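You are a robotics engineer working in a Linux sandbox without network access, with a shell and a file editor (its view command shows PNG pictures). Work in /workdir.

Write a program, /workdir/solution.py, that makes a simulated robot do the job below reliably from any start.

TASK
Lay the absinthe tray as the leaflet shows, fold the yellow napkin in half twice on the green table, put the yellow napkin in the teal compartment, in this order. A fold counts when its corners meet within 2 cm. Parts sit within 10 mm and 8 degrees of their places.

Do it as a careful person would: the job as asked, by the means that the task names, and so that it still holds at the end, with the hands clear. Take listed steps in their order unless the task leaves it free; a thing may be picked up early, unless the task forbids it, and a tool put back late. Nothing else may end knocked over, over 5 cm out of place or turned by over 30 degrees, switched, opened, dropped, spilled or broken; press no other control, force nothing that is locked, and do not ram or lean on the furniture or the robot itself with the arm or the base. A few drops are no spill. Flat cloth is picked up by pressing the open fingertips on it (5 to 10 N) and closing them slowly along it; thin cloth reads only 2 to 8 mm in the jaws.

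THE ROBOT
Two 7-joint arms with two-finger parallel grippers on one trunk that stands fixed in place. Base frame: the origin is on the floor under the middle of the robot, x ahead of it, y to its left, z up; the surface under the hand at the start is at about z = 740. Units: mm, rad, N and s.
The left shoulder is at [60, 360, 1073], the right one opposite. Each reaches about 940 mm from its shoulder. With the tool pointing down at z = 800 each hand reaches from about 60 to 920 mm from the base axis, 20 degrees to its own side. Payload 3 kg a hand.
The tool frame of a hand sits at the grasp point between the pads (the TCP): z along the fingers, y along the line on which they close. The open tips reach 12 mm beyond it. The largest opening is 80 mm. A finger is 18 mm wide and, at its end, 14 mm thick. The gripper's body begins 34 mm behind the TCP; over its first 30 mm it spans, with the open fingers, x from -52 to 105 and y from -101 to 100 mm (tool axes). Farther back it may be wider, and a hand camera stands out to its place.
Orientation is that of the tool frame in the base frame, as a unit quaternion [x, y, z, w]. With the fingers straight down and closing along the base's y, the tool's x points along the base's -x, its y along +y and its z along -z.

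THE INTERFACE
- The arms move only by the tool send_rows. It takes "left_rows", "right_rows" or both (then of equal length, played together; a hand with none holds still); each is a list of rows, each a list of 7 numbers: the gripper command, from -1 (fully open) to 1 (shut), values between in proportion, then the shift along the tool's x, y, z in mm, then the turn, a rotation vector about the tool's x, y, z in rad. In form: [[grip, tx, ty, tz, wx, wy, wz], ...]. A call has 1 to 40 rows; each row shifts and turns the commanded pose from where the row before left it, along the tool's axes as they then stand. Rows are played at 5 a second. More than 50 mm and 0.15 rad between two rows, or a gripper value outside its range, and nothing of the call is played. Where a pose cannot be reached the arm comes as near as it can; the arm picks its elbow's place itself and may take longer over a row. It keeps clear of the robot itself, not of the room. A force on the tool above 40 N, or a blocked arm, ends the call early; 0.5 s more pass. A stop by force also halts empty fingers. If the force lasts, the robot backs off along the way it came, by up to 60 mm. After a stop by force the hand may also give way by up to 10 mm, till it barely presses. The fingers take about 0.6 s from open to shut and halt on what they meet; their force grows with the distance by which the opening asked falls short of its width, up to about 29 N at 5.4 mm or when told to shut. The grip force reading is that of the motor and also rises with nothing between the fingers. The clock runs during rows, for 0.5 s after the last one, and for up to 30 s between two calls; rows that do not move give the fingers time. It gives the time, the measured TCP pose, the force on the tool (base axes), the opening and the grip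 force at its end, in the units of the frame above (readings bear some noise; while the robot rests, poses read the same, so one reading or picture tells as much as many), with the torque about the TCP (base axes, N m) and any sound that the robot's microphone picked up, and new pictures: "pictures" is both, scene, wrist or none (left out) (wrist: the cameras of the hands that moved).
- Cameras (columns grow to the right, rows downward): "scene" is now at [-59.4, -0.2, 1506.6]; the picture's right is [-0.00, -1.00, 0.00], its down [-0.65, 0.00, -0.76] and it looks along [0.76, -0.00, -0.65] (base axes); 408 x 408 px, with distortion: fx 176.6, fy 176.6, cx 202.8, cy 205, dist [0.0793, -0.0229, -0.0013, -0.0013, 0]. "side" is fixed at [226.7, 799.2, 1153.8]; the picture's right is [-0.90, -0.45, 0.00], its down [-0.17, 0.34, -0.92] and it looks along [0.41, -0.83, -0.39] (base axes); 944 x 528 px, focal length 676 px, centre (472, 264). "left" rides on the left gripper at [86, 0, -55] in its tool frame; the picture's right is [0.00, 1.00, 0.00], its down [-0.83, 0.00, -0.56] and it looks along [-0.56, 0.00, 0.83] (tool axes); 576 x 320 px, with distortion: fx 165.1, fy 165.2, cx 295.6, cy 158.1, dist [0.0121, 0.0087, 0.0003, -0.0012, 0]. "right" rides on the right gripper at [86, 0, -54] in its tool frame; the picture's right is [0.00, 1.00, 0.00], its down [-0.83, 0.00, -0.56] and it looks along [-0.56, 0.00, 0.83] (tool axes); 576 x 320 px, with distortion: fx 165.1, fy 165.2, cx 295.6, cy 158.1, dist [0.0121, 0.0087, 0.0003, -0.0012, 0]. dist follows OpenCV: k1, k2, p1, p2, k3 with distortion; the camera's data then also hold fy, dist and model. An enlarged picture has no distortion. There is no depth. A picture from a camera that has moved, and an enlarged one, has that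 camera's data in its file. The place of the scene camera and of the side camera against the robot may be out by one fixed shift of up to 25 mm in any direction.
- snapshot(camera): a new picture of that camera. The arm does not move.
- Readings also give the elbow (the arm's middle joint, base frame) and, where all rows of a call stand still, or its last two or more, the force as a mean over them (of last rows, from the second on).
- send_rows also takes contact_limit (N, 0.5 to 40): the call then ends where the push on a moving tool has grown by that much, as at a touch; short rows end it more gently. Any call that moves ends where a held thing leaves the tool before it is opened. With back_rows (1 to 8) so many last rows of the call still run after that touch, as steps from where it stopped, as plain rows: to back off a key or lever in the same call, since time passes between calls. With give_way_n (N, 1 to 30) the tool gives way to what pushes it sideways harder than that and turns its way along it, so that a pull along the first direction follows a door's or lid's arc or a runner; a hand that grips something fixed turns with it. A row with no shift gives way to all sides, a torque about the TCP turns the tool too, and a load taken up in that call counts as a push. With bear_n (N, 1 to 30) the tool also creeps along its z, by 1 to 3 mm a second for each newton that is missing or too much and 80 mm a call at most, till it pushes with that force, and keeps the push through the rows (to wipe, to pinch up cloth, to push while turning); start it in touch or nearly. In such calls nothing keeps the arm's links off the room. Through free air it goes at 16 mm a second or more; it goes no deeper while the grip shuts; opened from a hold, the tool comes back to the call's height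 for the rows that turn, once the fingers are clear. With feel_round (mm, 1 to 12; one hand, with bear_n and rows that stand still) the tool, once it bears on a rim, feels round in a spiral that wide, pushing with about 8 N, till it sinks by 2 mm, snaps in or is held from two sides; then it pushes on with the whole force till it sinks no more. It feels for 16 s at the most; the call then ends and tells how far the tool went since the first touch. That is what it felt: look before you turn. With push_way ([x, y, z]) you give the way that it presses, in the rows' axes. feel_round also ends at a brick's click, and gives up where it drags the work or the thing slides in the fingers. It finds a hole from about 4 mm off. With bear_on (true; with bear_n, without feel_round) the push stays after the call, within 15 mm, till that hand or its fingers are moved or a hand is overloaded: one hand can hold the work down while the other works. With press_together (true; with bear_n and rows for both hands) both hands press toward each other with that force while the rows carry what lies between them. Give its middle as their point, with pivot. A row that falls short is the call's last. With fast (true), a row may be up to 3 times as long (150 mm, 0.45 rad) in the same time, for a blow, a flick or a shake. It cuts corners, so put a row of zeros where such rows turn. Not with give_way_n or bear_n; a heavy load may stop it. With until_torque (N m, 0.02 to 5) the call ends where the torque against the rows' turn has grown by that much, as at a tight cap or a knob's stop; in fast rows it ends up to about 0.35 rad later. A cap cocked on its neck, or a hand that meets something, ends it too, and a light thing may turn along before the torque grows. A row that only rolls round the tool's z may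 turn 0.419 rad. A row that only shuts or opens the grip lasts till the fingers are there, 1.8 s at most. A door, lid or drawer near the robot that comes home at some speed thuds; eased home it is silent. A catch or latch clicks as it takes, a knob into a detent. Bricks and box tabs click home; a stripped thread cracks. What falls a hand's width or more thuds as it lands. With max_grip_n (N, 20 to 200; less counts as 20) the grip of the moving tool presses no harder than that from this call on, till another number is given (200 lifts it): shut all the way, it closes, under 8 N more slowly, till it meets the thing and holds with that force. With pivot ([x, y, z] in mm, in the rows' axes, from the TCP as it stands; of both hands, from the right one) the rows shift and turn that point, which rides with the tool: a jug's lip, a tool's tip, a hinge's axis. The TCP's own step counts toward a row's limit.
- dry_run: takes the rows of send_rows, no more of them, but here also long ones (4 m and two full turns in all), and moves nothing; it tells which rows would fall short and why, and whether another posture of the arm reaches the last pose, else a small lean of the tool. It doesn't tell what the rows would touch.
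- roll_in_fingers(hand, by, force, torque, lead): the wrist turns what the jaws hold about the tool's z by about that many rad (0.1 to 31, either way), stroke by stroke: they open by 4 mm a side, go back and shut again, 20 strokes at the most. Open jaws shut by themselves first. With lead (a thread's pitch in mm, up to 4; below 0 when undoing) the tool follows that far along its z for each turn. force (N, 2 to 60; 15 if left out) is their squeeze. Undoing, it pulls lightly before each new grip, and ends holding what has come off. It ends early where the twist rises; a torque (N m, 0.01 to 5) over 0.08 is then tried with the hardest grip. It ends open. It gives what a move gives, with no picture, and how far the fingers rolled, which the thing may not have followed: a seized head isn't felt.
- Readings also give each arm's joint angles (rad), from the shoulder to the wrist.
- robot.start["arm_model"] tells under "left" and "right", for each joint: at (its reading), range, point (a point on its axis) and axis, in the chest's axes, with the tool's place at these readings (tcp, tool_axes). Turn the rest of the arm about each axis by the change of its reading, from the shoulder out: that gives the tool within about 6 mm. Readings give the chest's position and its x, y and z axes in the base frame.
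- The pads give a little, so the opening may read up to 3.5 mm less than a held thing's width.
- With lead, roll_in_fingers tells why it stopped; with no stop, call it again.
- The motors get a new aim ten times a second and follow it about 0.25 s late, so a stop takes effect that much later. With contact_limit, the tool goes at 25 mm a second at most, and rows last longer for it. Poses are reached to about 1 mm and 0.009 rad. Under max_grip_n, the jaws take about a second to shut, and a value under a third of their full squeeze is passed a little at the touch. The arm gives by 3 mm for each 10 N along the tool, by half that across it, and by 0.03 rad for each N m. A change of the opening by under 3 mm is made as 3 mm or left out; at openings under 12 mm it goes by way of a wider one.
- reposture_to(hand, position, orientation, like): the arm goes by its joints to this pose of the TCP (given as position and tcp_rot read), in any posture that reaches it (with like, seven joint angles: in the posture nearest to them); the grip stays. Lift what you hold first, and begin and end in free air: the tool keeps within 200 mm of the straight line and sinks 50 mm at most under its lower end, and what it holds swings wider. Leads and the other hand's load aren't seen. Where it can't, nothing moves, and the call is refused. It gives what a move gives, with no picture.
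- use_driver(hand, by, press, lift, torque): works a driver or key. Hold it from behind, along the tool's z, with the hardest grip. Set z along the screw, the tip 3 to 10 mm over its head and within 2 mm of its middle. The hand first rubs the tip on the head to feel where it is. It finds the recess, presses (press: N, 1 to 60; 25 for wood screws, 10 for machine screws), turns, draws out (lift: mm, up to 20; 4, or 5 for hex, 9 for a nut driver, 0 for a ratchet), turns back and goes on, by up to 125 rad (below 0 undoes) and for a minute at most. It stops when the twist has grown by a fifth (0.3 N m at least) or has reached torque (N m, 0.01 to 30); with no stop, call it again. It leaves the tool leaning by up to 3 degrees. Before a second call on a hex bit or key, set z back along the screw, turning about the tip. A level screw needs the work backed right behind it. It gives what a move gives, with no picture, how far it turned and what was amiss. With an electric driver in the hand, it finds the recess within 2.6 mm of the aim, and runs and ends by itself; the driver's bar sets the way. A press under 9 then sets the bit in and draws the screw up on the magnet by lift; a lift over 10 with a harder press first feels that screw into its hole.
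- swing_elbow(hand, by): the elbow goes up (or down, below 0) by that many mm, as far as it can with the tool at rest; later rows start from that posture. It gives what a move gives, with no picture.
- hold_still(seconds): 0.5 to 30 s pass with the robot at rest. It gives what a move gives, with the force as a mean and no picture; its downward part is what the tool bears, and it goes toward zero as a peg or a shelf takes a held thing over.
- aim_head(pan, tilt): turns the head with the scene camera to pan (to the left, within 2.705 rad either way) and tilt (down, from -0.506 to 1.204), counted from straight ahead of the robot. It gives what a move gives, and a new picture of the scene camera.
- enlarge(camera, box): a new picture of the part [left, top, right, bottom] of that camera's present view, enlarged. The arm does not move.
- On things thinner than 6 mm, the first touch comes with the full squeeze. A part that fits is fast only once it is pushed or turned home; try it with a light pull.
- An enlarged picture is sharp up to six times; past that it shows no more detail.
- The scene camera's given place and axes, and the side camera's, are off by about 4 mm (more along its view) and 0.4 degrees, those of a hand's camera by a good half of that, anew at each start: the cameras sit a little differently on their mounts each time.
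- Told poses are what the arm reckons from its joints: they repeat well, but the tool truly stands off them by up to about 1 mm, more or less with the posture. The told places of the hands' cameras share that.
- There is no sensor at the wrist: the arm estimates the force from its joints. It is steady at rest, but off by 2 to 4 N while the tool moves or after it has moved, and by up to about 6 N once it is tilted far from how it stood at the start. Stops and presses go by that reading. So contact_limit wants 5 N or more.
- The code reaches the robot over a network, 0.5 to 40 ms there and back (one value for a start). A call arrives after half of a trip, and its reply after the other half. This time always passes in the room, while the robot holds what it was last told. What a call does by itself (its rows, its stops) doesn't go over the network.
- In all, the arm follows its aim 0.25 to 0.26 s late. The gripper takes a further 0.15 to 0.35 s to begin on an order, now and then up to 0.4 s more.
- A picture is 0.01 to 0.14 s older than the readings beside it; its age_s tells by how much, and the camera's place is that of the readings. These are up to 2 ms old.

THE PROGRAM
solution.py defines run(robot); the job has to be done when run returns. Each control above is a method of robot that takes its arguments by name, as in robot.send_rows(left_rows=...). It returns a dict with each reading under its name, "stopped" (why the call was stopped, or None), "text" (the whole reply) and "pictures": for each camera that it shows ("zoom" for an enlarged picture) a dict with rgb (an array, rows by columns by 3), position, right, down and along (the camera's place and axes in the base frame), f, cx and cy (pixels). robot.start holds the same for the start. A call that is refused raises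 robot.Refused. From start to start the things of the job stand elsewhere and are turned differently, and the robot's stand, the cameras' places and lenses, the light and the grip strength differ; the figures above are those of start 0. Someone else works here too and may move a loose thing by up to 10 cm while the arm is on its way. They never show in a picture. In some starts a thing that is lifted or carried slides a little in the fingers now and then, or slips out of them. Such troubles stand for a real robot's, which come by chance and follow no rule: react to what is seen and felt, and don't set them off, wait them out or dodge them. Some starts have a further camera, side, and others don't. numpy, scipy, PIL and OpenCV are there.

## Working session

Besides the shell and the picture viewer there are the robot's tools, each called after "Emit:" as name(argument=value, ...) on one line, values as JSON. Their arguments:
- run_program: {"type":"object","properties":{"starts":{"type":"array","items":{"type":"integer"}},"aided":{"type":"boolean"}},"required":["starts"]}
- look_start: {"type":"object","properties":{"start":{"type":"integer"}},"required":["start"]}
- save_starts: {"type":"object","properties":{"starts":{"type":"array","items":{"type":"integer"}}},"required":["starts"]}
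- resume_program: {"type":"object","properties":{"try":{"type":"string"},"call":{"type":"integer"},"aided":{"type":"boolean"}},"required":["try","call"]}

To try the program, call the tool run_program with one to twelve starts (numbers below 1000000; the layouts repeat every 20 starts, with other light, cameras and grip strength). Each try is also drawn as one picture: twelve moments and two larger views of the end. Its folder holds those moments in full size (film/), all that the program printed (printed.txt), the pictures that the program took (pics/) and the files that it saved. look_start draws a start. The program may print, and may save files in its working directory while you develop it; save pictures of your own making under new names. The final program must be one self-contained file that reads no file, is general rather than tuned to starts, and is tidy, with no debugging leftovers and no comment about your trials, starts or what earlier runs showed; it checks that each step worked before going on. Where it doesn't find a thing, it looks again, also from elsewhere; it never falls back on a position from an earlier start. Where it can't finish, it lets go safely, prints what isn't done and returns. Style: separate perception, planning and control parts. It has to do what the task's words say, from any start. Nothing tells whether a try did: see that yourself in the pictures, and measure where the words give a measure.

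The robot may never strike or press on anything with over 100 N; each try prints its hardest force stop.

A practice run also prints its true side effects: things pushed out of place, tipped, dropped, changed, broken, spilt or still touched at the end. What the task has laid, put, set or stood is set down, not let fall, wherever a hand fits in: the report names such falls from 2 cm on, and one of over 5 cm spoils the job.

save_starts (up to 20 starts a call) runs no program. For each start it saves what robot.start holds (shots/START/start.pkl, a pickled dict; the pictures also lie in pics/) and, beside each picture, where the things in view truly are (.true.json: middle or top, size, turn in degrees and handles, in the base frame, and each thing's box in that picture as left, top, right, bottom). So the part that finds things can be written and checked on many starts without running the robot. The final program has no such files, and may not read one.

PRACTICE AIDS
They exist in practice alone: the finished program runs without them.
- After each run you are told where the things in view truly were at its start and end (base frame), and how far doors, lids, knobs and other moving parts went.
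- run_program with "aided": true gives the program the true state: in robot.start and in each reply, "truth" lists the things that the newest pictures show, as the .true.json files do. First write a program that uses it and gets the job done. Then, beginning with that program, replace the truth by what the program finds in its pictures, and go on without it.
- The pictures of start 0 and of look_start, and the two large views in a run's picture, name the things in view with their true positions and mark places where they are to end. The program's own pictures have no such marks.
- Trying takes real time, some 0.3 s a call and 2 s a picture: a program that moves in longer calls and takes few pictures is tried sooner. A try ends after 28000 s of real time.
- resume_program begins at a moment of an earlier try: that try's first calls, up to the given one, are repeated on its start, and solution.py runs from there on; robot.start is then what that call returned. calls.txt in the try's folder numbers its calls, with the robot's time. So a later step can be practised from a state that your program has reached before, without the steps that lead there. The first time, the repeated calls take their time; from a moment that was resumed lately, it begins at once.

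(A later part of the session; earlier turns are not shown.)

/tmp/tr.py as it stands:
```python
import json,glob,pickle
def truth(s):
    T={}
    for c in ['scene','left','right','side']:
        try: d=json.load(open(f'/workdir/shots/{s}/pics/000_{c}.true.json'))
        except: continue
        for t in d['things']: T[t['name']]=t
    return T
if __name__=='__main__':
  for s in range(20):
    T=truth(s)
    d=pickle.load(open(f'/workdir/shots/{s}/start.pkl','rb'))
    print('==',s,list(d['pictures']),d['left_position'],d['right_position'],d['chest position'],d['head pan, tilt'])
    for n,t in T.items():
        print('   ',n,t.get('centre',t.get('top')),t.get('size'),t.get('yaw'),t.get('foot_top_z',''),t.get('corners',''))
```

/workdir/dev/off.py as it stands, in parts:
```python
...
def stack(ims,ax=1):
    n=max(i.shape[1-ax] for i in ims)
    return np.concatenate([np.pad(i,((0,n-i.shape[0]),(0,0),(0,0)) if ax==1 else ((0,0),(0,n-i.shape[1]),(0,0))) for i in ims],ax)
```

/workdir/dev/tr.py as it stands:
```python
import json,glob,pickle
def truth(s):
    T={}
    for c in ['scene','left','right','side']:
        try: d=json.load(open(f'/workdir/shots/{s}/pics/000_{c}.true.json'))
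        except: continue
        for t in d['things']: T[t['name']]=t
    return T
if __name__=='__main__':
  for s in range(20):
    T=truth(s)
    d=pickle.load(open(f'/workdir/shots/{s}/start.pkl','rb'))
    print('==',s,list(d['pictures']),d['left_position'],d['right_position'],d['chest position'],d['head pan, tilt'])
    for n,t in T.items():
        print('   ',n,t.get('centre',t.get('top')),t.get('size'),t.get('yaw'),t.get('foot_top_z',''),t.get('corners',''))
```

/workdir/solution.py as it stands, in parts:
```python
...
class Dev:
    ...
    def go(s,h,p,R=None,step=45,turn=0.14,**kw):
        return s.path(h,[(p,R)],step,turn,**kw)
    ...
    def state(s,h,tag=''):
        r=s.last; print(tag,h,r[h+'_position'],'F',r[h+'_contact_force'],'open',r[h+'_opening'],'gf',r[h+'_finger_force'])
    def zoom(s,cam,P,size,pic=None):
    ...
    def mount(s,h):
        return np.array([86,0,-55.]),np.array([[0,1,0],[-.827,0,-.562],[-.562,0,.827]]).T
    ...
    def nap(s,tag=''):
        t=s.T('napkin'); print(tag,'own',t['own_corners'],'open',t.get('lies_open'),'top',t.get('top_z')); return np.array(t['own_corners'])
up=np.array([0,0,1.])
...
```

```bash
mkdir -p /workdir/src && cd /workdir/src && cat > 0_head.py <<'E'
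"""Lay the absinthe tray, fold the napkin twice and put it in the teal compartment.

Units are mm and rad. A pose is [x, y, z, yaw, pitch, roll] of a tool in the base frame, with
all angles zero for fingers down and the camera toward the robot. A frame is [x, y, z, yaw] of
an upright thing, taken at the middle of its foot.
"""
import itertools
import math
from collections import namedtuple

import cv2
import numpy as np
from scipy import ndimage, optimize
from scipy.spatial.transform import Rotation

# ======================================================================== the things

HANDS = ('left', 'right')
SIDE = {'left': 1, 'right': -1}
OTHER = {'left': 'right', 'right': 'left'}
UP = np.array([0.0, 0.0, 1.0])
DEG = math.pi / 180

TABLE = 740.0
PARTS = ('carafe', 'saucer', 'glass', 'spoon', 'cube')  # in the leaflet's order
HEIGHT = {'carafe': 108, 'saucer': 18, 'glass': 127, 'spoon': 4, 'cube': 16, 'rest': 18}
SYMMETRY = {'carafe': 24, 'saucer': 24, 'glass': 24, 'spoon': 1, 'cube': 4}

# In the tray's frame y points to the end with the rings; in the spoon's, x points to its tip.
SMALL_RING = (60.0, 105.5, 5.5)
LARGE_RING = (-41.5, 105.5, 5.5)
COMPARTMENT = (0.0, -66.0, 6.0)
SAUCER_FLOOR = 3.0
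BLADE_MIDDLE = 24.6
BLADE_TOP = 2.5

# Upright prisms that enclose each thing: x, y, half length, half width, rounding, top.
SOLIDS = {
    'table': [(350, 0, 350, 2000, 0, 0)],
    'carafe': [(0, 0, 0, 0, 27, 80), (0, 0, 0, 0, 17, 108)],
    'saucer': [(0, 0, 0, 0, 55, 18)],
    'glass': [(0, 0, 0, 0, 37, 127)],
    'spoon': [(-42, 0, 33, 5, 1, 4), (33, 0, 27, 4, 16, 4)],
    'cube': [(0, 0, 8, 8, 0, 16)],
    'rest': [(0, 0, 120, 25, 0, 18)],
    'tray': [(0, 0, 107, 172, 0, 6), (104.5, 0, 3, 172, 0, 22), (-104.5, 0, 3, 172, 0, 22),
             (0, 169.5, 107, 3, 0, 22), (0, -169.5, 107, 3, 0, 22), (0, 38, 107, 4, 0, 22)],
    'leaflet': [(100 + s / 2, 0, 100 - s / 2, 212, 0, 1.75 * (s + 25)) for s in range(0, 150, 25)],
}


class Trouble(Exception):
    """A step went wrong in a way that another look and another try may mend."""


class Unfinished(Exception):
    """A step could not be done."""

E
cat > 1_geometry.py <<'E'

# ======================================================================== geometry

def unit(vector):
    return np.asarray(vector, float) / np.linalg.norm(vector)


def heading(angle):
    return np.array([math.cos(angle), math.sin(angle), 0.0])


def bearing(vector):
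    return math.atan2(vector[1], vector[0])


def wrap(angle, period=2 * math.pi):
    return (angle + period / 2) % period - period / 2


def distance(a, b):
    """Distance as seen from above."""
    return math.hypot(a[0] - b[0], a[1] - b[1])


def pose_at(point, yaw=0.0, pitch=0.0, roll=0.0):
    return np.array([*point[:3], yaw, pitch, roll], float)


def shifted(pose, by):
    moved = np.array(pose, float)
    moved[..., :3] += by
    return moved


def placed(frame, local):
    """Points, frames or poses given in a thing's frame, in the base frame."""
    local = np.asarray(local, float)
    cos, sin = math.cos(frame[3]), math.sin(frame[3])
    world = local.copy()
    world[..., 0] = cos * local[..., 0] - sin * local[..., 1]
    world[..., 1] = sin * local[..., 0] + cos * local[..., 1]
    world[..., :4] += np.asarray(frame)[:min(4, local.shape[-1])]
    return world


def seen_from(frame, world):
    """The inverse of placed."""
    local = np.array(world, float)
    local[..., :3] -= frame[:3]
    return placed((0, 0, 0, -frame[3]), local)


def tool_axes(poses):
    """Rotation matrices of poses. Pitch leans the hand to its camera, roll to its +y side."""
    angles = np.asarray(poses)[..., 3:6]
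    turns = Rotation.from_euler('ZYX', angles.reshape(-1, 3) * [1, -1, 1] + [0, math.pi, 0])
    return turns.as_matrix().reshape(angles.shape[:-1] + (3, 3))


def shoulder(hand):
    return np.array([60.0, 360.0 * SIDE[hand], 1073.0])


def wrist_twist(hand, poses):
    """How far the last joint stands from the middle of its range."""
    arm = poses[..., :3] - shoulder(hand)
    return poses[..., 3] - np.arctan2(arm[..., 1], arm[..., 0]) + SIDE[hand] * math.pi / 4


def wound(hand, poses):
    """The same poses, with whole turns added so that the yaw lies in the wrist's range."""
    poses = np.array(poses, float)
    twist = wrist_twist(hand, poses)
    poses[..., 3] += wrap(twist) - twist
    return poses


def divided(poses, counts):
    """The points of a broken line after its first, with each leg cut into so many steps."""
    return np.concatenate([np.linspace(a, b, n + 1)[1:]
                           for a, b, n in zip(poses, poses[1:], counts)])


def step_counts(poses, step, turn):
    legs = np.diff(poses, axis=0)
    need = np.maximum(np.linalg.norm(legs[:, :3], axis=1) / step,
                      np.abs(legs[:, 3:6]).sum(axis=1) / turn)
    return np.maximum(1, np.ceil(need)).astype(int)


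def ring(radius, z, count):
    angles = np.linspace(0, 2 * math.pi, count, endpoint=False)
    return np.stack([radius * np.cos(angles), radius * np.sin(angles), np.full(count, z)], axis=1)


def lattice(*ranges):
    return np.array(list(itertools.product(*ranges)), float)

E
cat > 3_planning.py <<'E'

# ======================================================================== planning

Grip = namedtuple('Grip', 'opening release narrowest widest')
Transfer = namedtuple('Transfer', 'cost name hand grasp release spin spot')

GRIPS = {
    'carafe': Grip(60, 56, 20, 34),
    'saucer': Grip(30, 20, 1.5, 12),
    'glass': Grip(80, 80, 60, 76),
    'spoon': Grip(30, 24, 5, 15),
    'cube': Grip(36, 26, 11, 21),
}
IMPOSSIBLE = 1000.0

HAND_BODY = np.concatenate([
    lattice((-28, 0, 28), np.linspace(-102, 102, 13), (-34,)),
    lattice((-30, 30), np.linspace(-102, 102, 9), (-70, -115)),
    lattice((0,), (-102, 106), (-70, -120)),
    lattice((74, 109), (-14, 14), (-48, -80)),
    lattice((55,), (0,), (-75,)),
    lattice((-37, 37), (-88,), (-150,)),
    ring(46, -145, 8), ring(50, -180, 8)])
WRIST_RADIUS = 70


def finger_points(opening):
    half = opening / 2
    side = np.concatenate([lattice((-9, 9), (half, half + 14), (12,)),
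                           lattice((-9, 9), (half + 15,), (-6,)),
                           lattice((-10, 10), (half + 26,), (-28,))])
    return np.concatenate([side, side * [1, -1, 1]])


def outline_points(name):
    """Points round the foot of a part's prisms, in its own frame."""
    return np.concatenate([
        (lattice((-length, 0, length), (-width, width), (0,))[:, None]
         + ring(rounding, 0, 12) + [x, y, 0]).reshape(-1, 3).round(1)
        for x, y, length, width, rounding, _ in SOLIDS[name]])


def wrist_centres(hand, poses):
    along = tool_axes(poses)[..., 2]
    hub = poses[..., :3] - 207 * along
    inward = shoulder(hand) - hub
    inward -= along * np.sum(inward * along, axis=-1, keepdims=True)
    return hub + 88 * inward / np.linalg.norm(inward, axis=-1, keepdims=True)


def penalty(room, least, ample):
    """Nothing with ample room, growing as the room shrinks, prohibitive below the least."""
    return 4 * (np.maximum(0, ample - room) / (ample - least)) ** 2 + IMPOSSIBLE * (room < least)


def strain(hand, poses):
    """The cost of poses near the limits of the arm."""
    stretch = np.linalg.norm(wrist_centres(hand, poses) - shoulder(hand), axis=-1)
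    twist = np.abs(wrist_twist(hand, poses))
    return (penalty(719 - stretch, 4, 30) + penalty(stretch, 150, 260)
            + penalty(164 * DEG - twist, 8 * DEG, 40 * DEG) + 0.1 * twist)


def within_reach(hand, pose):
    """The pose, leaned toward the shoulder no more than the arm needs."""
    away = bearing(pose[:3] - shoulder(hand)) - pose[3]
    for lean in np.arange(0, 36, 4) * DEG:
        leaned = wound(hand, pose + lean * np.array([0, 0, 0, 0, math.cos(away), -math.sin(away)]))
        if np.linalg.norm(wrist_centres(hand, leaned) - shoulder(hand)) < 705:
            break
    return leaned


def pinch_pose(point, depth, yaw=0.0, pitch=0.0, roll=0.0):
    """The pose whose pads hold the point so far beyond the TCP."""
    pose = pose_at(point, yaw, pitch, roll)
    return shifted(pose, -depth * tool_axes(pose)[:, 2])


def grasps(name, on_rest):
    """The ways to hold a part: pose to take it, pose to let it go (in its frame), and cost."""
    if name == 'saucer':
        # Held by its sloping wall it hangs askew, so the hand leans out to level it.
        for side, pitch, roll in itertools.product((1, -1), (0, -12, 12), (36, 29, 22)):
            take = pinch_pose((0, 48 * side, 10), 12, 0, pitch * DEG, 22 * DEG * side)
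            sin, cos, askew = math.sin(roll * DEG), math.cos(roll * DEG), (51 - roll) * DEG
            height = 52.9 * cos - 28.2 * sin + 37 * math.sin(askew) + 9 * math.cos(askew)
            leave = pose_at((take[0], 54 * side, height), 0, pitch * DEG, roll * DEG * side)
            yield take, leave, abs(pitch) / 4 + (36 - roll) / 4
        return
    point, depth, lowest = {'carafe': ((0, 0, 92), 0, 0), 'glass': ((0, 0, 118), 0, 0),
                            'spoon': ((-40, 0, 2), 7.5, -5 if on_rest else 1),
                            'cube': ((0, 0, 10), 5, 3)}[name]
    for yaw in (math.pi, 0) if name == 'spoon' else (0,):
        for pitch in np.array([0, 10, -10, 20, -20, 28, -28]) * DEG:
            take = pinch_pose(point, depth, yaw, pitch)
            take[2] = max(take[2], lowest + 12 * math.cos(pitch) + 9 * abs(math.sin(pitch)))
            yield take, take, (pitch / (14 * DEG)) ** 2 + (name == 'spoon' and yaw == 0)


def spins(count):
    return np.arange(count) * 2 * math.pi / count


def spun(frame, spin):
    return np.asarray(frame) + [0, 0, 0, spin]


class Planner:
    """Chooses grasps and routes among the things of the scene, a dict of frames by name."""

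    def __init__(self, scene):
        self.scene = scene

    def goal(self, name):
        """Where a part belongs, on the part under it as that stands now."""
        scene, yaw = self.scene, self.scene['tray'][3]
        if name in ('carafe', 'saucer'):
            return placed(scene['tray'], (*(SMALL_RING if name == 'carafe' else LARGE_RING), 0))
        if name == 'glass':
            return np.array([*scene['saucer'][:3] + UP * SAUCER_FLOOR, yaw])
        rim = [*scene['glass'][:3] + UP * HEIGHT['glass'], yaw]
        return placed(rim, (-BLADE_MIDDLE, 0, 0, 0) if name == 'spoon' else (0, 0, BLADE_TOP, 0))

    def misfit(self, name):
        """How far a part is from its goal: in place, in height and in turn."""
        frame, goal = self.scene[name], self.goal(name)
        turn = wrap(frame[3] - goal[3], 2 * math.pi / SYMMETRY[name])
        return distance(frame, goal), abs(frame[2] - goal[2]), abs(turn) * (SYMMETRY[name] < 24)

    def prisms(self, points, skip):
        """For each prism near the points: their distances beside it and over its top."""
        low, high = points[..., :2].reshape(-1, 2).min(0), points[..., :2].reshape(-1, 2).max(0)
        for name, frame in self.scene.items():
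            outside = np.linalg.norm(np.clip(frame[:2], low, high) - frame[:2])
            if name in skip or (outside > 400 and name != 'table'):
                continue
            local = seen_from(frame, points)
            for x, y, length, width, rounding, top in SOLIDS[name]:
                dx, dy = np.abs(local[..., 0] - x) - length, np.abs(local[..., 1] - y) - width
                beside = (np.hypot(np.maximum(dx, 0), np.maximum(dy, 0))
                          + np.minimum(np.maximum(dx, dy), 0) - rounding)
                yield beside, local[..., 2] - top

    def gaps(self, points, skip=()):
        """For each prism near the points: their distances from it."""
        for beside, over in self.prisms(points, skip):
            yield (np.hypot(np.maximum(beside, 0), np.maximum(over, 0))
                   + np.minimum(np.maximum(beside, over), 0))

    @staticmethod
    def hand_points(hand, poses, tool_points):
        """The wrist, then the given points of the tool, at each of the poses."""
        points = poses[:, None, :3] + np.einsum('kij,nj->kni', tool_axes(poses), tool_points)
        return np.concatenate([wrist_centres(hand, poses)[:, None], points], axis=1)

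    def crowding(self, hand, poses, opening, skip=()):
        """The cost of poses that bring the hand close to things."""
        points = self.hand_points(hand, poses, np.concatenate([HAND_BODY, finger_points(opening)]))
        cost, body = np.zeros(len(poses)), len(HAND_BODY) + 1
        for gap in self.gaps(points, skip):
            gap[:, 0] -= WRIST_RADIUS
            cost += penalty(gap[:, :body].min(axis=1), 3, 28)
            cost += penalty(gap[:, body:].min(axis=1), -1, 7)
        return cost

    def best_spin(self, hand, frame, local, turns, opening, skip):
        """The cheapest of the turns about a thing's axis for a pose in its frame."""
        poses = wound(hand, [placed(spun(frame, turn), local) for turn in turns])
        cost = np.maximum(strain(hand, poses), strain(hand, shifted(poses, UP * 60)))
        if cost.min() < IMPOSSIBLE:
            cost += self.crowding(hand, poses, opening, skip)
        return cost.min(), turns[cost.argmin()]

    def transfer(self, name, spot=None, hands=HANDS):
        """The best way for one hand to bring a part to its goal, or to a spot on the table."""
        frame, grip = self.scene[name], GRIPS[name]
        target = self.goal(name) if spot is None else spot
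        own_turns = spins(SYMMETRY[name])
        on_rest = name == 'spoon' and frame[2] > TABLE + 10
        options = []
        for hand, (take, leave, cost) in itertools.product(hands, grasps(name, on_rest)):
            taking, turn = self.best_spin(hand, frame, take, own_turns, grip.opening,
                                          (name, 'rest') if on_rest else (name,))
            if taking < IMPOSSIBLE:
                leaving, spin = self.best_spin(hand, target, leave, own_turns, grip.release, (name,))
                options.append(Transfer(cost + taking + leaving, name, hand,
                                        placed((0, 0, 0, turn), take), leave, spin, spot))
        return min(options, key=lambda option: option.cost, default=None)

    def free_spots(self, name, napkin):
        """Clear spots that both arms reach, the most promising first."""
        front, frame, goal = self.scene['table'][0], self.scene[name], self.goal(name)
        size = np.linalg.norm(outline_points(name), axis=1).max()
        spots = lattice(np.arange(front + size + 35, 760, 30), np.arange(-300, 301, 30), (TABLE,))
        cost = sum(np.linalg.norm(spots[:, :2] - end[:2], axis=1) for end in (frame, goal)) / 150
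        for hand in HANDS:
            cost += penalty(830 - np.linalg.norm(spots[:, :2] - shoulder(hand)[:2], axis=1), 0, 90)
        for beside, over in self.prisms(spots, (name, 'table')):
            cost += penalty(beside - size, 8, 40 if over[0] > -30 else 110)
        inside = np.array([cv2.pointPolygonTest(napkin[:, :2].astype('f4'), tuple(spot[:2]), True)
                           for spot in spots])
        cost += 1.5 * (inside > 0) + 4 * (np.abs(inside) < size + 12)
        spots[:, 2] += inside > 0
        return [spots[i] for i in np.argsort(cost)[:4] if cost[i] < IMPOSSIBLE]

    def next_transfer(self, name, napkin):
        """Straight to the goal if one hand does that with ease, else to where the other takes over."""
        direct = self.transfer(name)
        best = (direct.cost, direct) if direct else (IMPOSSIBLE, None)
        if best[0] < 12:
            return direct
        turns = spins(8) if name == 'spoon' else [self.scene['tray'][3]]
        for point, turn in itertools.product(self.free_spots(name, napkin), turns):
            spot = np.array([*point, turn])
            first = self.transfer(name, spot)
            if first and first.cost + 6 < best[0]:
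                second = Planner({**self.scene, name: spot}).transfer(name)
                if second and first.cost + second.cost + 6 < best[0]:
                    best = first.cost + second.cost + 6, first
        if best[0] >= IMPOSSIBLE:
            raise Trouble(f'no way to bring the {name} to its place')
        return best[1]

    def route(self, hand, start, goal, opening, load=(), skip=()):
        """Poses from start to goal that keep the hand and its load (tool points) off all things."""
        tool = np.concatenate([HAND_BODY, finger_points(opening), np.reshape(load, (-1, 3))])
        middle, best = (start + goal) / 2, (math.inf, None)
        detours = [np.zeros(3), *ring(90, 0, 6), *ring(190, 0, 8)]
        for detour, share in itertools.product(detours, (0.5, 0.1, 0.9)):
            via = shifted(middle, detour)
            via[3:] = start[3:] + share * (goal[3:] - start[3:])
            corners = np.array([start, via, goal])
            path = np.vstack([start, divided(corners, step_counts(corners, 30, 0.14))])
            rise = np.zeros(len(path))
            for beside, over in self.prisms(self.hand_points(hand, path, tool), skip):
                beside[:, 0] -= WRIST_RADIUS
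                over[:, 0] -= WRIST_RADIUS
                rise = np.maximum(rise, np.where(beside < 24, 16 - over, 0).max(axis=1))
            height = path[:, 2] + ndimage.maximum_filter1d(rise, 3)
            path[:, 2] = np.minimum(np.maximum.accumulate(height),
                                    np.maximum.accumulate(height[::-1])[::-1])
            climb = path[:, 2].max() - max(start[2], goal[2])
            effort = strain(hand, path).max() - strain(hand, np.array([start, goal])).max()
            cost = len(path) * 0.3 + climb / (12 if len(load) else 40) + max(0, effort)
            if cost < best[0]:
                best = cost, np.vstack([path, goal])
            if climb < 15 and effort < 1:
                break
        return best[1]

E
cat > 4_control.py <<'E'

# ======================================================================== control

class Arms:
    """Turns paths into rows. A path is a list of poses, each with or without a jaw opening."""

    def __init__(self, robot):
        self.robot = robot
        self.reading = robot.start
        self.asked = {hand: self.opening(hand) for hand in HANDS}

    def pose(self, hand):
        turn = Rotation.from_quat(self.reading[hand + '_tcp_rot']) * Rotation.from_euler('y', math.pi)
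        angles = turn.as_euler('ZYX') * [1, -1, -1]
        return wound(hand, [*self.reading[hand + '_position'], *angles])

    def opening(self, hand):
        return self.reading[hand + '_opening']

    def play(self, paths, step=45, turn=0.14, jaw_step=80, rest=0, **options):
        """Plays the paths of one or both hands in step; returns why they were stopped, or None."""
        lines = {}
        for hand, path in paths.items():
            line = [np.append(self.pose(hand), self.asked[hand])]
            for pose in path:
                line.append(np.append(pose, line[-1][6])[:7])
            lines[hand] = np.array(line)
        counts = np.max([np.maximum(step_counts(line, step, turn),
                                    np.ceil(np.abs(np.diff(line[:, 6])) / jaw_step).astype(int))
                         for line in lines.values()], axis=0)
        rows = {hand: self.rows(np.vstack([line[0], divided(line, counts), *[line[-1]] * rest]))
                for hand, line in lines.items()}
        for first in range(0, counts.sum() + rest, 40):
            chunk = {hand + '_rows': rows[hand][first:first + 40] for hand in rows}
            self.reading = self.robot.send_rows(**chunk, **options)
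            for hand in rows:
                self.asked[hand] = 40 * (1 - chunk[hand + '_rows'][-1][0])
            if self.reading['stopped']:
                return self.reading['stopped']
        return None

    @staticmethod
    def rows(line):
        axes = tool_axes(line)
        shifts = np.einsum('kji,kj->ki', axes[:-1], np.diff(line[:, :3], axis=0))
        turns = Rotation.from_matrix(np.einsum('kji,kjl->kil', axes[:-1], axes[1:])).as_rotvec()
        return np.column_stack([np.clip(1 - line[1:, 6] / 40, -1, 1), shifts, turns]).tolist()

    def move(self, paths, slack=5, **options):
        """As play, for moves that have to arrive."""
        stopped = self.play(paths, **options)
        if stopped:
            raise Trouble(stopped)
        for hand, path in paths.items():
            if np.linalg.norm(self.pose(hand)[:3] - path[-1][:3]) > slack:
                raise Trouble(f'the {hand} hand fell short')

    def nudge(self, shifts, **options):
        return self.play({hand: [shifted(self.pose(hand), by)] for hand, by in shifts.items()},
                         **options)

    def jaws(self, hands, opening, jaw_step=80, rest=2):
        """Opens or shuts the fingers in place; a first touch may end a call, so it is repeated."""
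        for _ in range(3):
            if not self.play({hand: [np.append(self.pose(hand), opening)] for hand in hands},
                             jaw_step=jaw_step, rest=rest):
                break

E
cat > 5_task.py <<'E'

# ======================================================================== the job

def parking(hand):
    return pose_at((380, 540 * SIDE[hand], 1050))


class Worker:
    """What all steps share: the arms, the eyes and what is known of the scene."""

    def __init__(self, robot):
        self.arms = Arms(robot)
        self.eyes = Eyes(robot, self.arms)
        self.scene = self.eyes.scene
        self.planner = Planner(self.scene)

    def travel(self, hand, pose, opening=None, load=(), skip=(), **options):
        """Takes a hand to a pose by a clear route; the jaws change only once it is there."""
        start = self.arms.pose(hand)
        path = list(self.planner.route(hand, start, wound(hand, pose), self.arms.opening(hand),
                                       load, skip))
        if opening is not None:
            path.append(np.append(path[-1], opening))
        self.arms.move({hand: path}, turn=0.145, rest=1, **options)

    def park(self, *hands):
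        for hand in hands:
            if np.linalg.norm(self.arms.pose(hand)[:3] - parking(hand)[:3]) > 20:
                self.travel(hand, parking(hand))

    def withdraw(self):
        """Lifts both empty hands straight out from among the things."""
        for hand in HANDS:
            pose = self.arms.pose(hand)
            if pose[2] < 930:
                self.arms.play({hand: [shifted(pose, UP * 30),
                                       within_reach(hand, shifted(pose, UP * (940 - pose[2])))]},
                               step=25)

    def survey(self, offset=0):
        """Looks over the whole table from above the height of all things on it."""
        arms, views = self.arms, []
        arms.play({hand: [np.append(shifted(arms.pose(hand), UP * (1060 - arms.pose(hand)[2])), 80)]
                   for hand in HANDS})
        for x in (400, 560, 720):
            stations = {hand: pose_at((x + offset, y + offset, 1060), 0, -19 * DEG)
                        for hand, y in zip(HANDS, (270, -290))}
            arms.play({hand: [pose] for hand, pose in stations.items()}, rest=1)
            views += [self.eyes.overview(hand) for hand in HANDS]
        self.eyes.take_stock(views)

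    def persist(self, what, step, tries):
        """Repeats a step until it reports that it is done, looking anew after each trouble."""
        for attempt in range(tries):
            try:
                if step():
                    return
            except Trouble as trouble:
                print(f'{what}: {trouble}; looking again')
                self.withdraw()
                self.survey(offset=(-30, 30, 0)[attempt % 3])
        raise Unfinished(what)


class TrayLayer:
    """Puts the parts on the tray."""

    def __init__(self, worker):
        self.worker, self.arms, self.eyes = worker, worker.arms, worker.eyes
        self.scene, self.planner = worker.scene, worker.planner

    def lay(self, name):
        """One transfer toward the goal; True once the part is seen in its place."""
        move = self.planner.next_transfer(name, self.eyes.napkin)
        self.worker.park(OTHER[move.hand])
        if not self.approach(move):
            return False
        self.pick(move)
        self.put(move)
        place, height, turn = self.planner.misfit(name)
        return place < 6 and height < 8 and turn < 5 * DEG

    def grasp_pose(self, move):
        return wound(move.hand, placed(self.scene[move.name], move.grasp))

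    def approach(self, move):
        """Comes down over the part, looking on the way; False if it has to be planned anew."""
        name, hand, grip = move.name, move.hand, GRIPS[move.name]
        over_top = HEIGHT[name] + 14 - move.grasp[2]
        for height, span in ((110, 300), (25, 150)):
            before = self.scene[name].copy()
            hover = shifted(self.grasp_pose(move), UP * (over_top + height))
            if height > 50:
                self.worker.travel(hand, within_reach(hand, hover), grip.opening)
            else:
                self.arms.move({hand: [hover]}, step=30, rest=1)
            self.eyes.find(hand, name, span)
            now = self.scene[name]
            if distance(before, now) > 12 or abs(wrap(now[3] - before[3])) > 12 * DEG:
                return False
        return True

    def pick(self, move):
        name, hand, arms = move.name, move.hand, self.arms
        grasp = self.grasp_pose(move)
        arms.move({hand: [shifted(grasp, UP * (HEIGHT[name] + 22 - move.grasp[2]))]}, step=10)
        arms.play({hand: [grasp]}, step=5, contact_limit=6)
        if arms.pose(hand)[2] > grasp[2] + 4:
            arms.play({hand: [grasp]}, step=3, contact_limit=6)
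        if arms.pose(hand)[2] > grasp[2] + 4:
            raise Trouble(f'the fingers met something over the {name}')
        arms.jaws([hand], 0, jaw_step=6)
        self.check_hold(move)

    def check_hold(self, move):
        grip = GRIPS[move.name]
        if not grip.narrowest <= self.arms.opening(move.hand) <= grip.widest:
            raise Trouble(f'the {move.name} is not in the fingers')

    def release_pose(self, move, held):
        target = self.planner.goal(move.name) if move.spot is None else move.spot
        return wound(move.hand, placed(spun(target, move.spin), held))

    def put(self, move):
        name, hand, arms = move.name, move.hand, self.arms
        held, lift = move.release, 70 if name == 'saucer' else 30
        load = (outline_points(name) - held[:3]) @ tool_axes(held)
        try:
            arms.move({hand: [shifted(arms.pose(hand), UP * lift)]}, step=10)
            self.check_hold(move)
            self.eyes.dev(hand, name, 'lifted')
            self.worker.travel(hand, shifted(self.release_pose(move, held), UP * 35), load=load,
                               skip=(name,), step=30)
            self.check_hold(move)
            held = self.eyes.before_setting_down(hand, name, held, move.spot is None)
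            release = self.release_pose(move, held)
            arms.move({hand: [shifted(release, UP * 22)]}, step=10)
            self.check_hold(move)
        except Trouble:
            self.set_down_here(hand)
            raise
        self.lower(hand, release)
        self.eyes.dev(hand, name, 'down')
        arms.jaws([hand], GRIPS[name].release, jaw_step=4)
        self.scene[name] = spun(self.planner.goal(name) if move.spot is None else move.spot,
                                move.spin)
        away = shifted(release, -tool_axes(release)[:, 2] * 22 if name == 'saucer' else UP * 22)
        arms.move({hand: [away]}, step=5)
        hover = shifted(away, UP * (HEIGHT[name] + 60 - held[2]))
        arms.play({hand: [np.append(within_reach(hand, hover), 60)]}, step=25, rest=1)
        self.eyes.find(hand, name, 200)

    def lower(self, hand, pose):
        self.arms.play({hand: [pose]}, step=3, contact_limit=5)
        if self.arms.pose(hand)[2] > pose[2] + 2:
            self.arms.play({hand: [pose]}, step=2, contact_limit=5)

    def set_down_here(self, hand):
        """Lowers whatever the fingers still hold until it rests, and lets it go."""
        if self.arms.opening(hand) > 1.5:
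            pose = self.arms.pose(hand)
            self.lower(hand, shifted(pose, UP * (TABLE + 16 - pose[2])))
            self.arms.jaws([hand], min(80, self.arms.opening(hand) + 20), jaw_step=4)


def run(robot):
    worker = Worker(robot)
    layer = TrayLayer(worker)
    try:
        worker.survey()
        for name in PARTS:
            worker.persist(f'the {name} is not laid', lambda: layer.lay(name), 8)
    except Unfinished as what:
        print('Not done:', what)
    worker.withdraw()
E
cat > ../dev/aided_eyes.py <<'E'

import pickle, os
KEYS = dict(carafe='carafe', saucer='saucer', glass='glass', spoon='slotted spoon', cube='cube', rest='rest', tray='tray', leaflet='leaflet', table='table', napkin='napkin')
def log(*a):
    open('log.txt', 'a').write(' '.join(np.array2string(x, precision=1, suppress_small=True, separator=',').replace(' ', '') if isinstance(x, np.ndarray) else str(x) for x in a) + '\n')
def true_frames(truth):
    out = {}
    for t in truth or []:
        for k, e in KEYS.items():
            if not t['name'].endswith(e): continue
            if k == 'napkin': out[k] = np.array(t['own_corners']); continue
            if k == 'table': out[k] = np.array([t['top'][0] - 350, t['top'][1], 740, 0.]); continue
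            yaw = t['yaw'] * DEG + dict(spoon=math.pi, rest=math.pi / 2, leaflet=math.pi / 2).get(k, 0)
            f = np.array([*t['centre'][:2], t['foot_top_z'][0], wrap(yaw)])
            if k == 'leaflet': f = placed(f, (-96.5, 0, 0, 0))
            out[k] = f
    return out
class Eyes:
    def __init__(s, robot, arms):
        s.robot, s.arms, s.scene, s.n = robot, arms, {}, 0
        s.mount = {}; s.truth = true_frames(robot.start['truth']); s.raw = {}
        for h in HANDS:
            pic = robot.start['pictures'][h]; p = arms.pose(h); R = tool_axes(p)
            s.mount[h] = (R.T @ (np.array(pic['position']) - p[:3]), R.T @ np.array([pic['right'], pic['down'], pic['along']]).T, pic)
        os.makedirs('v', exist_ok=True)
    def shoot(s, hand, box, tag, **kw):
        r = s.robot.enlarge(camera=hand, box=[float(b) for b in box]); z = dict(r['pictures']['zoom']); T = true_frames(r['truth'])
        for k, f in T.items():
            if k in s.truth and k != 'napkin' and k != kw.get('held') and distance(f, s.truth[k]) > 4 and k != kw.get('name'): log('  MOVED', k, s.truth[k], f)
        s.truth.update(T); s.raw.update({t['name']: t for t in r['truth']})
        z['rgb'] = cv2.imencode('.png', z['rgb'])[1]
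        pickle.dump(dict(pic=z, hand=hand, tag=tag, truth=dict(s.truth), seen=list(T), raw=r['truth'], pose=s.arms.pose(hand), opening=s.arms.opening(hand), scene={k: v.copy() for k, v in s.scene.items()}, **kw), open('v/%03d_%s.pkl' % (s.n, tag), 'wb')); s.n += 1
        return T
    def box(s, hand, P, span):
        t, A, pic = s.mount[hand]; p = s.arms.pose(hand); R = tool_axes(p); q = (R @ A).T @ (P - p[:3] - R @ t); H, W = pic['rgb'].shape[:2]
        hh = np.clip(span / 2 * pic['f'] / q[2], H / 12, H / 2); hw = hh * W / H
        u = np.clip(pic['cx'] + pic['f'] * q[0] / q[2], hw, W - hw); v = np.clip(pic['cy'] + pic['f'] * q[1] / q[2], hh, H - hh)
        return u - hw, v - hh, u + hw, v + hh
    def overview(s, hand):
        pic = s.mount[hand][2]; hh = 100; hw = 180; u, v = pic['cx'], 320 - hh - 18
        s.shoot(hand, (u - hw, v - hh, u + hw, v + hh), 'survey')
    def take_stock(s, views):
        s.napkin = s.truth['napkin']
        for k, f in s.truth.items():
            if k != 'napkin': s.scene[k] = f.copy()
        if 'leaflet' in s.scene and not hasattr(s, 'read'):
            s.read = 1; h = 'left' if s.scene['leaflet'][1] > 0 else 'right'
            s.shoot('scene', (120, 150, 290, 320), 'head')
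    def find(s, hand, name, span):
        old = s.scene[name].copy(); T = s.shoot(hand, s.box(hand, old[:3] + UP * HEIGHT[name], span), 'find_' + name, name=name, span=span)
        if name not in T: raise Trouble('the %s is not where it was' % name)
        s.scene[name] = T[name].copy()
        if SYMMETRY[name] == 24: s.scene[name][3] = old[3]
        elif name == 'cube': s.scene[name][3] = old[3] + wrap(T[name][3] - old[3], math.pi / 2)
        d = s.scene[name] - old; d[3] = wrap(d[3]) / DEG
        log('find', hand, name, span, s.scene[name], 'd', d, 'tilt', s.tilt(name))
    def tilt(s, name): return [t.get('tilt') for n, t in s.raw.items() if n.endswith(KEYS[name])][0]
    def inhand(s, hand, name, tag):
        t = [t for n, t in s.raw.items() if n.endswith(KEYS[name])][0]; p = s.arms.pose(hand)
        log('  held', name, tag, (np.array(t['centre']) - p[:3]) @ tool_axes(p), 'yaw %.0f' % (wrap(t['yaw'] * DEG - p[3]) / DEG), 'tilt', t.get('tilt'), 'foot', t['foot_top_z'][0], 'open', s.arms.opening(hand), 'z %.1f' % p[2], 'F', s.arms.reading[hand + '_contact_force'])
    def dev(s, hand, name, tag):
        s.shoot(hand, (0, 0, 576, 320), tag + '_' + name, held=name); s.inhand(hand, name, tag)
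    def before_setting_down(s, hand, name, held, final):
        T = s.shoot(hand, (0, 0, 576, 320), 'hover_' + name, held=name, final=final, grasp=held); s.inhand(hand, name, 'hover')
        for k in ('tray', 'saucer', 'glass', 'spoon'):
            if k in T and k != name: s.scene[k] = T[k].copy()
        return held
E
cat > ../dev/trace.py <<'E'

_next = Planner.next_transfer
def _traced(self, name, napkin):
    import time; t = time.process_time(); m = _next(self, name, napkin)
    log('PLAN', name, m.hand, 'cost %.1f' % m.cost, 'spot', m.spot, 'yaw %.0f pitch %.0f rel roll %.0f spin %.0f' % (wrap(m.grasp[3] + self.scene[name][3]) / DEG, m.grasp[4] / DEG, m.release[5] / DEG, m.spin / DEG), 'cpu %.1f' % (time.process_time() - t)); return m
Planner.next_transfer = _traced
_play = Arms.play
def _tplay(self, paths, **kw):
    r = _play(self, paths, **kw)
    for h, p in paths.items():
        e = self.pose(h)[:3] - p[-1][:3]
        if r or np.linalg.norm(e) > 4: log('  STOP', h, str(r)[:70], e, self.pose(h), [t for t in self.reading['text'].split('\n') if 'short' in t])
    return r
Arms.play = _tplay
_lay = TrayLayer.lay
def _tlay(self, name):
    r = _lay(self, name)
    if r: log('LAID', name, np.array(self.planner.misfit(name)) * [1, 1, 1 / DEG], 't', self.arms.reading['time_s'])
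    return r
TrayLayer.lay = _tlay
E
cat > ../dev/b_aided.sh <<'E'
#!/bin/bash
cd /workdir; cat src/0_head.py src/1_geometry.py dev/aided_eyes.py src/3_planning.py src/4_control.py src/5_task.py dev/trace.py "$@" > solution.py
E
chmod +x ../dev/b_aided.sh; ../dev/b_aided.sh; cd ..; cat > /tmp/t.py <<'E'
import sys,time,os; sys.path[:0]=['/workdir','/workdir/dev']; os.chdir('/tmp')
from solution import *
from tr import truth
for s in range(20):
    T=true_frames(list(truth(s).values())); nap=T.pop('napkin')
    if 'leaflet' not in T: T['leaflet']=np.array([T['table'][0]+400,0,740,0.])
    P=Planner(T); out=[]; t=time.time()
    for n in PARTS:
        for k in range(3):
            try: m=_next(P,n,nap)
            except Trouble: out.append(n+' NONE'); T[n]=P.goal(n); break
            out.append('%s:%s%.0f p%.0f%s'%(n[:3],m.hand[0],m.cost,m.grasp[4]/DEG,' r%.0f'%(m.release[5]/DEG) if n=='saucer' else '')+('' if m.spot is None else '@%d,%d'%tuple(m.spot[:2])))
            T[n]=P.goal(n) if m.spot is None else m.spot
            if m.spot is None: break
    print(s,' | '.join(out),'%.0fs'%(time.time()-t))
E
python /tmp/t.py
```

```text
Traceback (most recent call last):
  File "/tmp/t.py", line 10, in <module>
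    try: m=_next(P,n,nap)
           ^^^^^
NameError: name '_next' is not defined. Did you mean: 'next'?
```

```bash
cd /workdir; sed -i 's/^from solution import \*/from solution import *; from solution import _next/' /tmp/t.py; cp /tmp/t.py dev/plan_test.py; python /tmp/t.py
```

```text
0 car:l0 p0@672,-60 | car:r0 p0 | sau:r6 p0 r36 | gla:l0 p0@502,210 | gla:r0 p0 | spo:r5 p-20 | cub:r5 p10 1s
1 car:l0 p0@562,-90 | car:r0 p0 | sau:r6 p0 r-36 | gla:r2 p20 | spoon NONE | cub:l2 p0@486,210 | cub:r3 p0 2s
2 car:l1 p10 | sau:r5 p0 r36 | gla:l1 p10 | spo:l9 p28 | cub:l4 p10 0s
3 car:l2 p20 | sau:r5 p0 r36 | gla:r2 p20 | spoon NONE | cub:r5 p20 2s
4 car:l1 p0@662,0 | car:r0 p0 | sau:r2 p0 r36 | gla:l0 p0@582,210 | gla:r0 p0 | spoon NONE | cub:r12 p28 3s
5 car:l0 p0@662,-30 | car:r0 p0 | sau:r5 p0 r36 | gla:l2 p10 | spo:l1 p0 | cub:l5 p-20 1s
6 car:l0 p0 | sau:r1 p0 r36 | gla:l2 p20 | spoon NONE | cub:l7 p20 2s
7 car:l4 p20 | sau:r5 p0 r36 | gla:l0 p0 | spo:l1 p0 | cub:l3 p0 0s
8 car:l0 p0@532,-210 | car:r0 p0 | sau:r2 p0 r36 | gla:l0 p0@692,30 | gla:r0 p0 | spoon NONE | cub:r4 p10 3s
9 car:l1 p10 | sau:r6 p0 r36 | gla:l5 p28 | spoon NONE | cub:r3 p0 2s
10 car:r0 p0 | sau:r5 p0 r36 | gla:l0 p0@522,180 | gla:r0 p0 | spo:r0 p0 | cub:r3 p0 1s
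11 car:l2 p10@682,-30 | car:r2 p20 | sau:r5 p0 r36 | gla:l1 p10@692,-30 | gla:r1 p10 | spoon NONE | cube NONE 3s
12 car:r1 p10 | sau:r5 p0 r-36 | gla:r0 p0 | spo:r6 p-28 | cub:r3 p0 0s
13 carafe NONE | sau:r1 p0 r36 | gla:r0 p0 | spoon NONE | cub:l2 p0@536,-180 | cub:r3 p0 2s
14 car:r10 p28 | sau:r5 p0 r36 | gla:r1 p10 | spo:r2 p-10 | cub:l2 p0@646,120 | cub:r3 p0 0s
15 car:l0 p0@682,-30 | car:r0 p0 | sau:r6 p0 r36 | gla:r1 p10 | spoon NONE | cub:r10 p-28 2s
16 car:r0 p0 | sau:r5 p0 r36 | gla:r1 p0 | spo:r4 p-20 | cub:r3 p0 0s
17 car:l0 p0 | sau:r4 p0 r36 | gla:l0 p0 | spoon NONE | cub:l3 p0 1s
18 car:r2 p20 | sau:r5 p0 r36 | gla:l0 p0@572,210 | gla:r0 p0 | spoon NONE | cub:r3 p0 2s
19 car:l0 p0@512,-210 | car:r0 p0 | sau:r5 p0 r36 | gla:l3 p20 | spo:l2 p10 | cub:l7 p20 1s
```

```bash
cd /workdir; python - <<'E'
import re
p='src/3_planning.py'; s=open(p).read()
s=s.replace('''def grasps(name, on_rest):
''','''def grasps(name, on_rest, to_table):
''')
s=s.replace('''    point, depth, lowest = {'carafe': ((0, 0, 92), 0, 0), 'glass': ((0, 0, 118), 0, 0),
                            'spoon': ((-40, 0, 2), 7.5, -5 if on_rest else 1),
                            'cube': ((0, 0, 10), 5, 3)}[name]
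''','''    point, depth, tip_gap = {'carafe': ((0, 0, 92), 0, 0), 'glass': ((0, 0, 118), 0, 0),
                             'spoon': ((-40, 0, 2), 7.5, 1), 'cube': ((0, 0, 10), 5, 3)}[name]
''')
s=s.replace('''            take = pinch_pose(point, depth, yaw, pitch)
            take[2] = max(take[2], lowest + 12 * math.cos(pitch) + 9 * abs(math.sin(pitch)))
            yield take, take, (pitch''','''            deep = pinch_pose(point, depth, yaw, pitch)
            lowest = tip_gap + 12 * math.cos(pitch) + 9 * abs(math.sin(pitch))
            shallow = shifted(deep, UP * max(0, lowest - deep[2]))
            take, leave = deep if on_rest else shallow, shallow if to_table or not on_rest else deep
            yield take, leave, (pitch''')
s=s.replace("itertools.product(hands, grasps(name, on_rest)):","itertools.product(HANDS, ways):")
s=s.replace("        options = []\n","        ways, options = grasps(name, on_rest, spot is not None), []\n")
s=s.replace("def transfer(self, name, spot=None, hands=HANDS):","def transfer(self, name, spot=None):")
open(p,'w').write(s)
E
dev/b_aided.sh; python /tmp/t.py | cut -c1-220
```

```text
0 car:l0 p0@672,-60 | car:r0 p0 | sau:r6 p0 r36 | gla:l0 p0@502,210 | gla:r0 p0 | spo:r5 p-20 | cub:r5 p10 1s
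1 car:l0 p0@562,-90 | car:r0 p0 | sau:r6 p0 r-36 | gla:r2 p20 | spo:l3 p0@521,30 | spo:r2 p0 | cub:l2 p0@486,210 | cub:r3 p0 2s
2 car:l1 p10 | sau:r5 p0 r36 | gla:l1 p10 | spo:l9 p28 | cub:l4 p10 0s
3 car:l2 p20 | sau:r5 p0 r36 | gla:r2 p20 | spo:l3 p0@571,60 | spo:r2 p0 | cub:r5 p20 2s
4 car:l1 p0@662,0 | car:r0 p0 | sau:r2 p0 r36 | gla:l0 p0@582,210 | gla:r0 p0 | spo:l3 p0@591,-30 | spo:r2 p0 | cub:r12 p28 3s
5 car:l0 p0@662,-30 | car:r0 p0 | sau:r5 p0 r36 | gla:l2 p10 | spo:l1 p0 | cub:l5 p-20 1s
6 car:l0 p0 | sau:r1 p0 r36 | gla:l2 p20 | spo:l3 p0@641,60 | spo:r2 p0 | cub:l7 p20 2s
7 car:l4 p20 | sau:r5 p0 r36 | gla:l0 p0 | spo:l1 p0 | cub:l3 p0 0s
8 car:l0 p0@532,-210 | car:r0 p0 | sau:r2 p0 r36 | gla:l0 p0@692,30 | gla:r0 p0 | spo:l2 p0@671,30 | spo:r2 p0 | cub:r4 p10 3s
9 car:l1 p10 | sau:r6 p0 r36 | gla:l5 p28 | spo:l2 p0@571,-60 | spo:r2 p0 | cub:r3 p0 2s
10 car:r0 p0 | sau:r5 p0 r36 | gla:l0 p0@522,180 | gla:r0 p0 | spo:r0 p0 | cub:r3 p0 1s
11 car:l2 p10@682,-30 | car:r2 p20 | sau:r5 p0 r36 | gla:l1 p10@692,-30 | gla:r1 p10 | spo:l2 p0@671,-30 | spo:r3 p-10 | cube NONE 3s
12 car:r1 p10 | sau:r5 p0 r-36 | gla:r0 p0 | spo:r6 p-20 | cub:r3 p0 0s
13 carafe NONE | sau:r1 p0 r36 | gla:r0 p0 | spo:l2 p0@571,30 | spo:r3 p0 | cub:l2 p0@536,-180 | cub:r3 p0 2s
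14 car:r10 p28 | sau:r5 p0 r36 | gla:r1 p10 | spo:r2 p-10 | cub:l2 p0@646,120 | cub:r3 p0 0s
15 car:l0 p0@682,-30 | car:r0 p0 | sau:r6 p0 r36 | gla:r1 p10 | spo:l2 p0@671,-30 | spo:r3 p10 | cub:r10 p-28 2s
16 car:r0 p0 | sau:r5 p0 r36 | gla:r1 p0 | spo:r4 p-20 | cub:r3 p0 0s
17 car:l0 p0 | sau:r4 p0 r36 | gla:l0 p0 | spo:l3 p0@621,120 | spo:l2 p10 | cub:l3 p0 2s
18 car:r2 p20 | sau:r5 p0 r36 | gla:l0 p0@572,210 | gla:r0 p0 | spo:l3 p0@461,-30 | spo:r2 p0 | cub:r3 p0 2s
19 car:l0 p0@512,-210 | car:r0 p0 | sau:r5 p0 r36 | gla:l3 p20 | spo:l2 p10 | cub:l7 p20 1s
```

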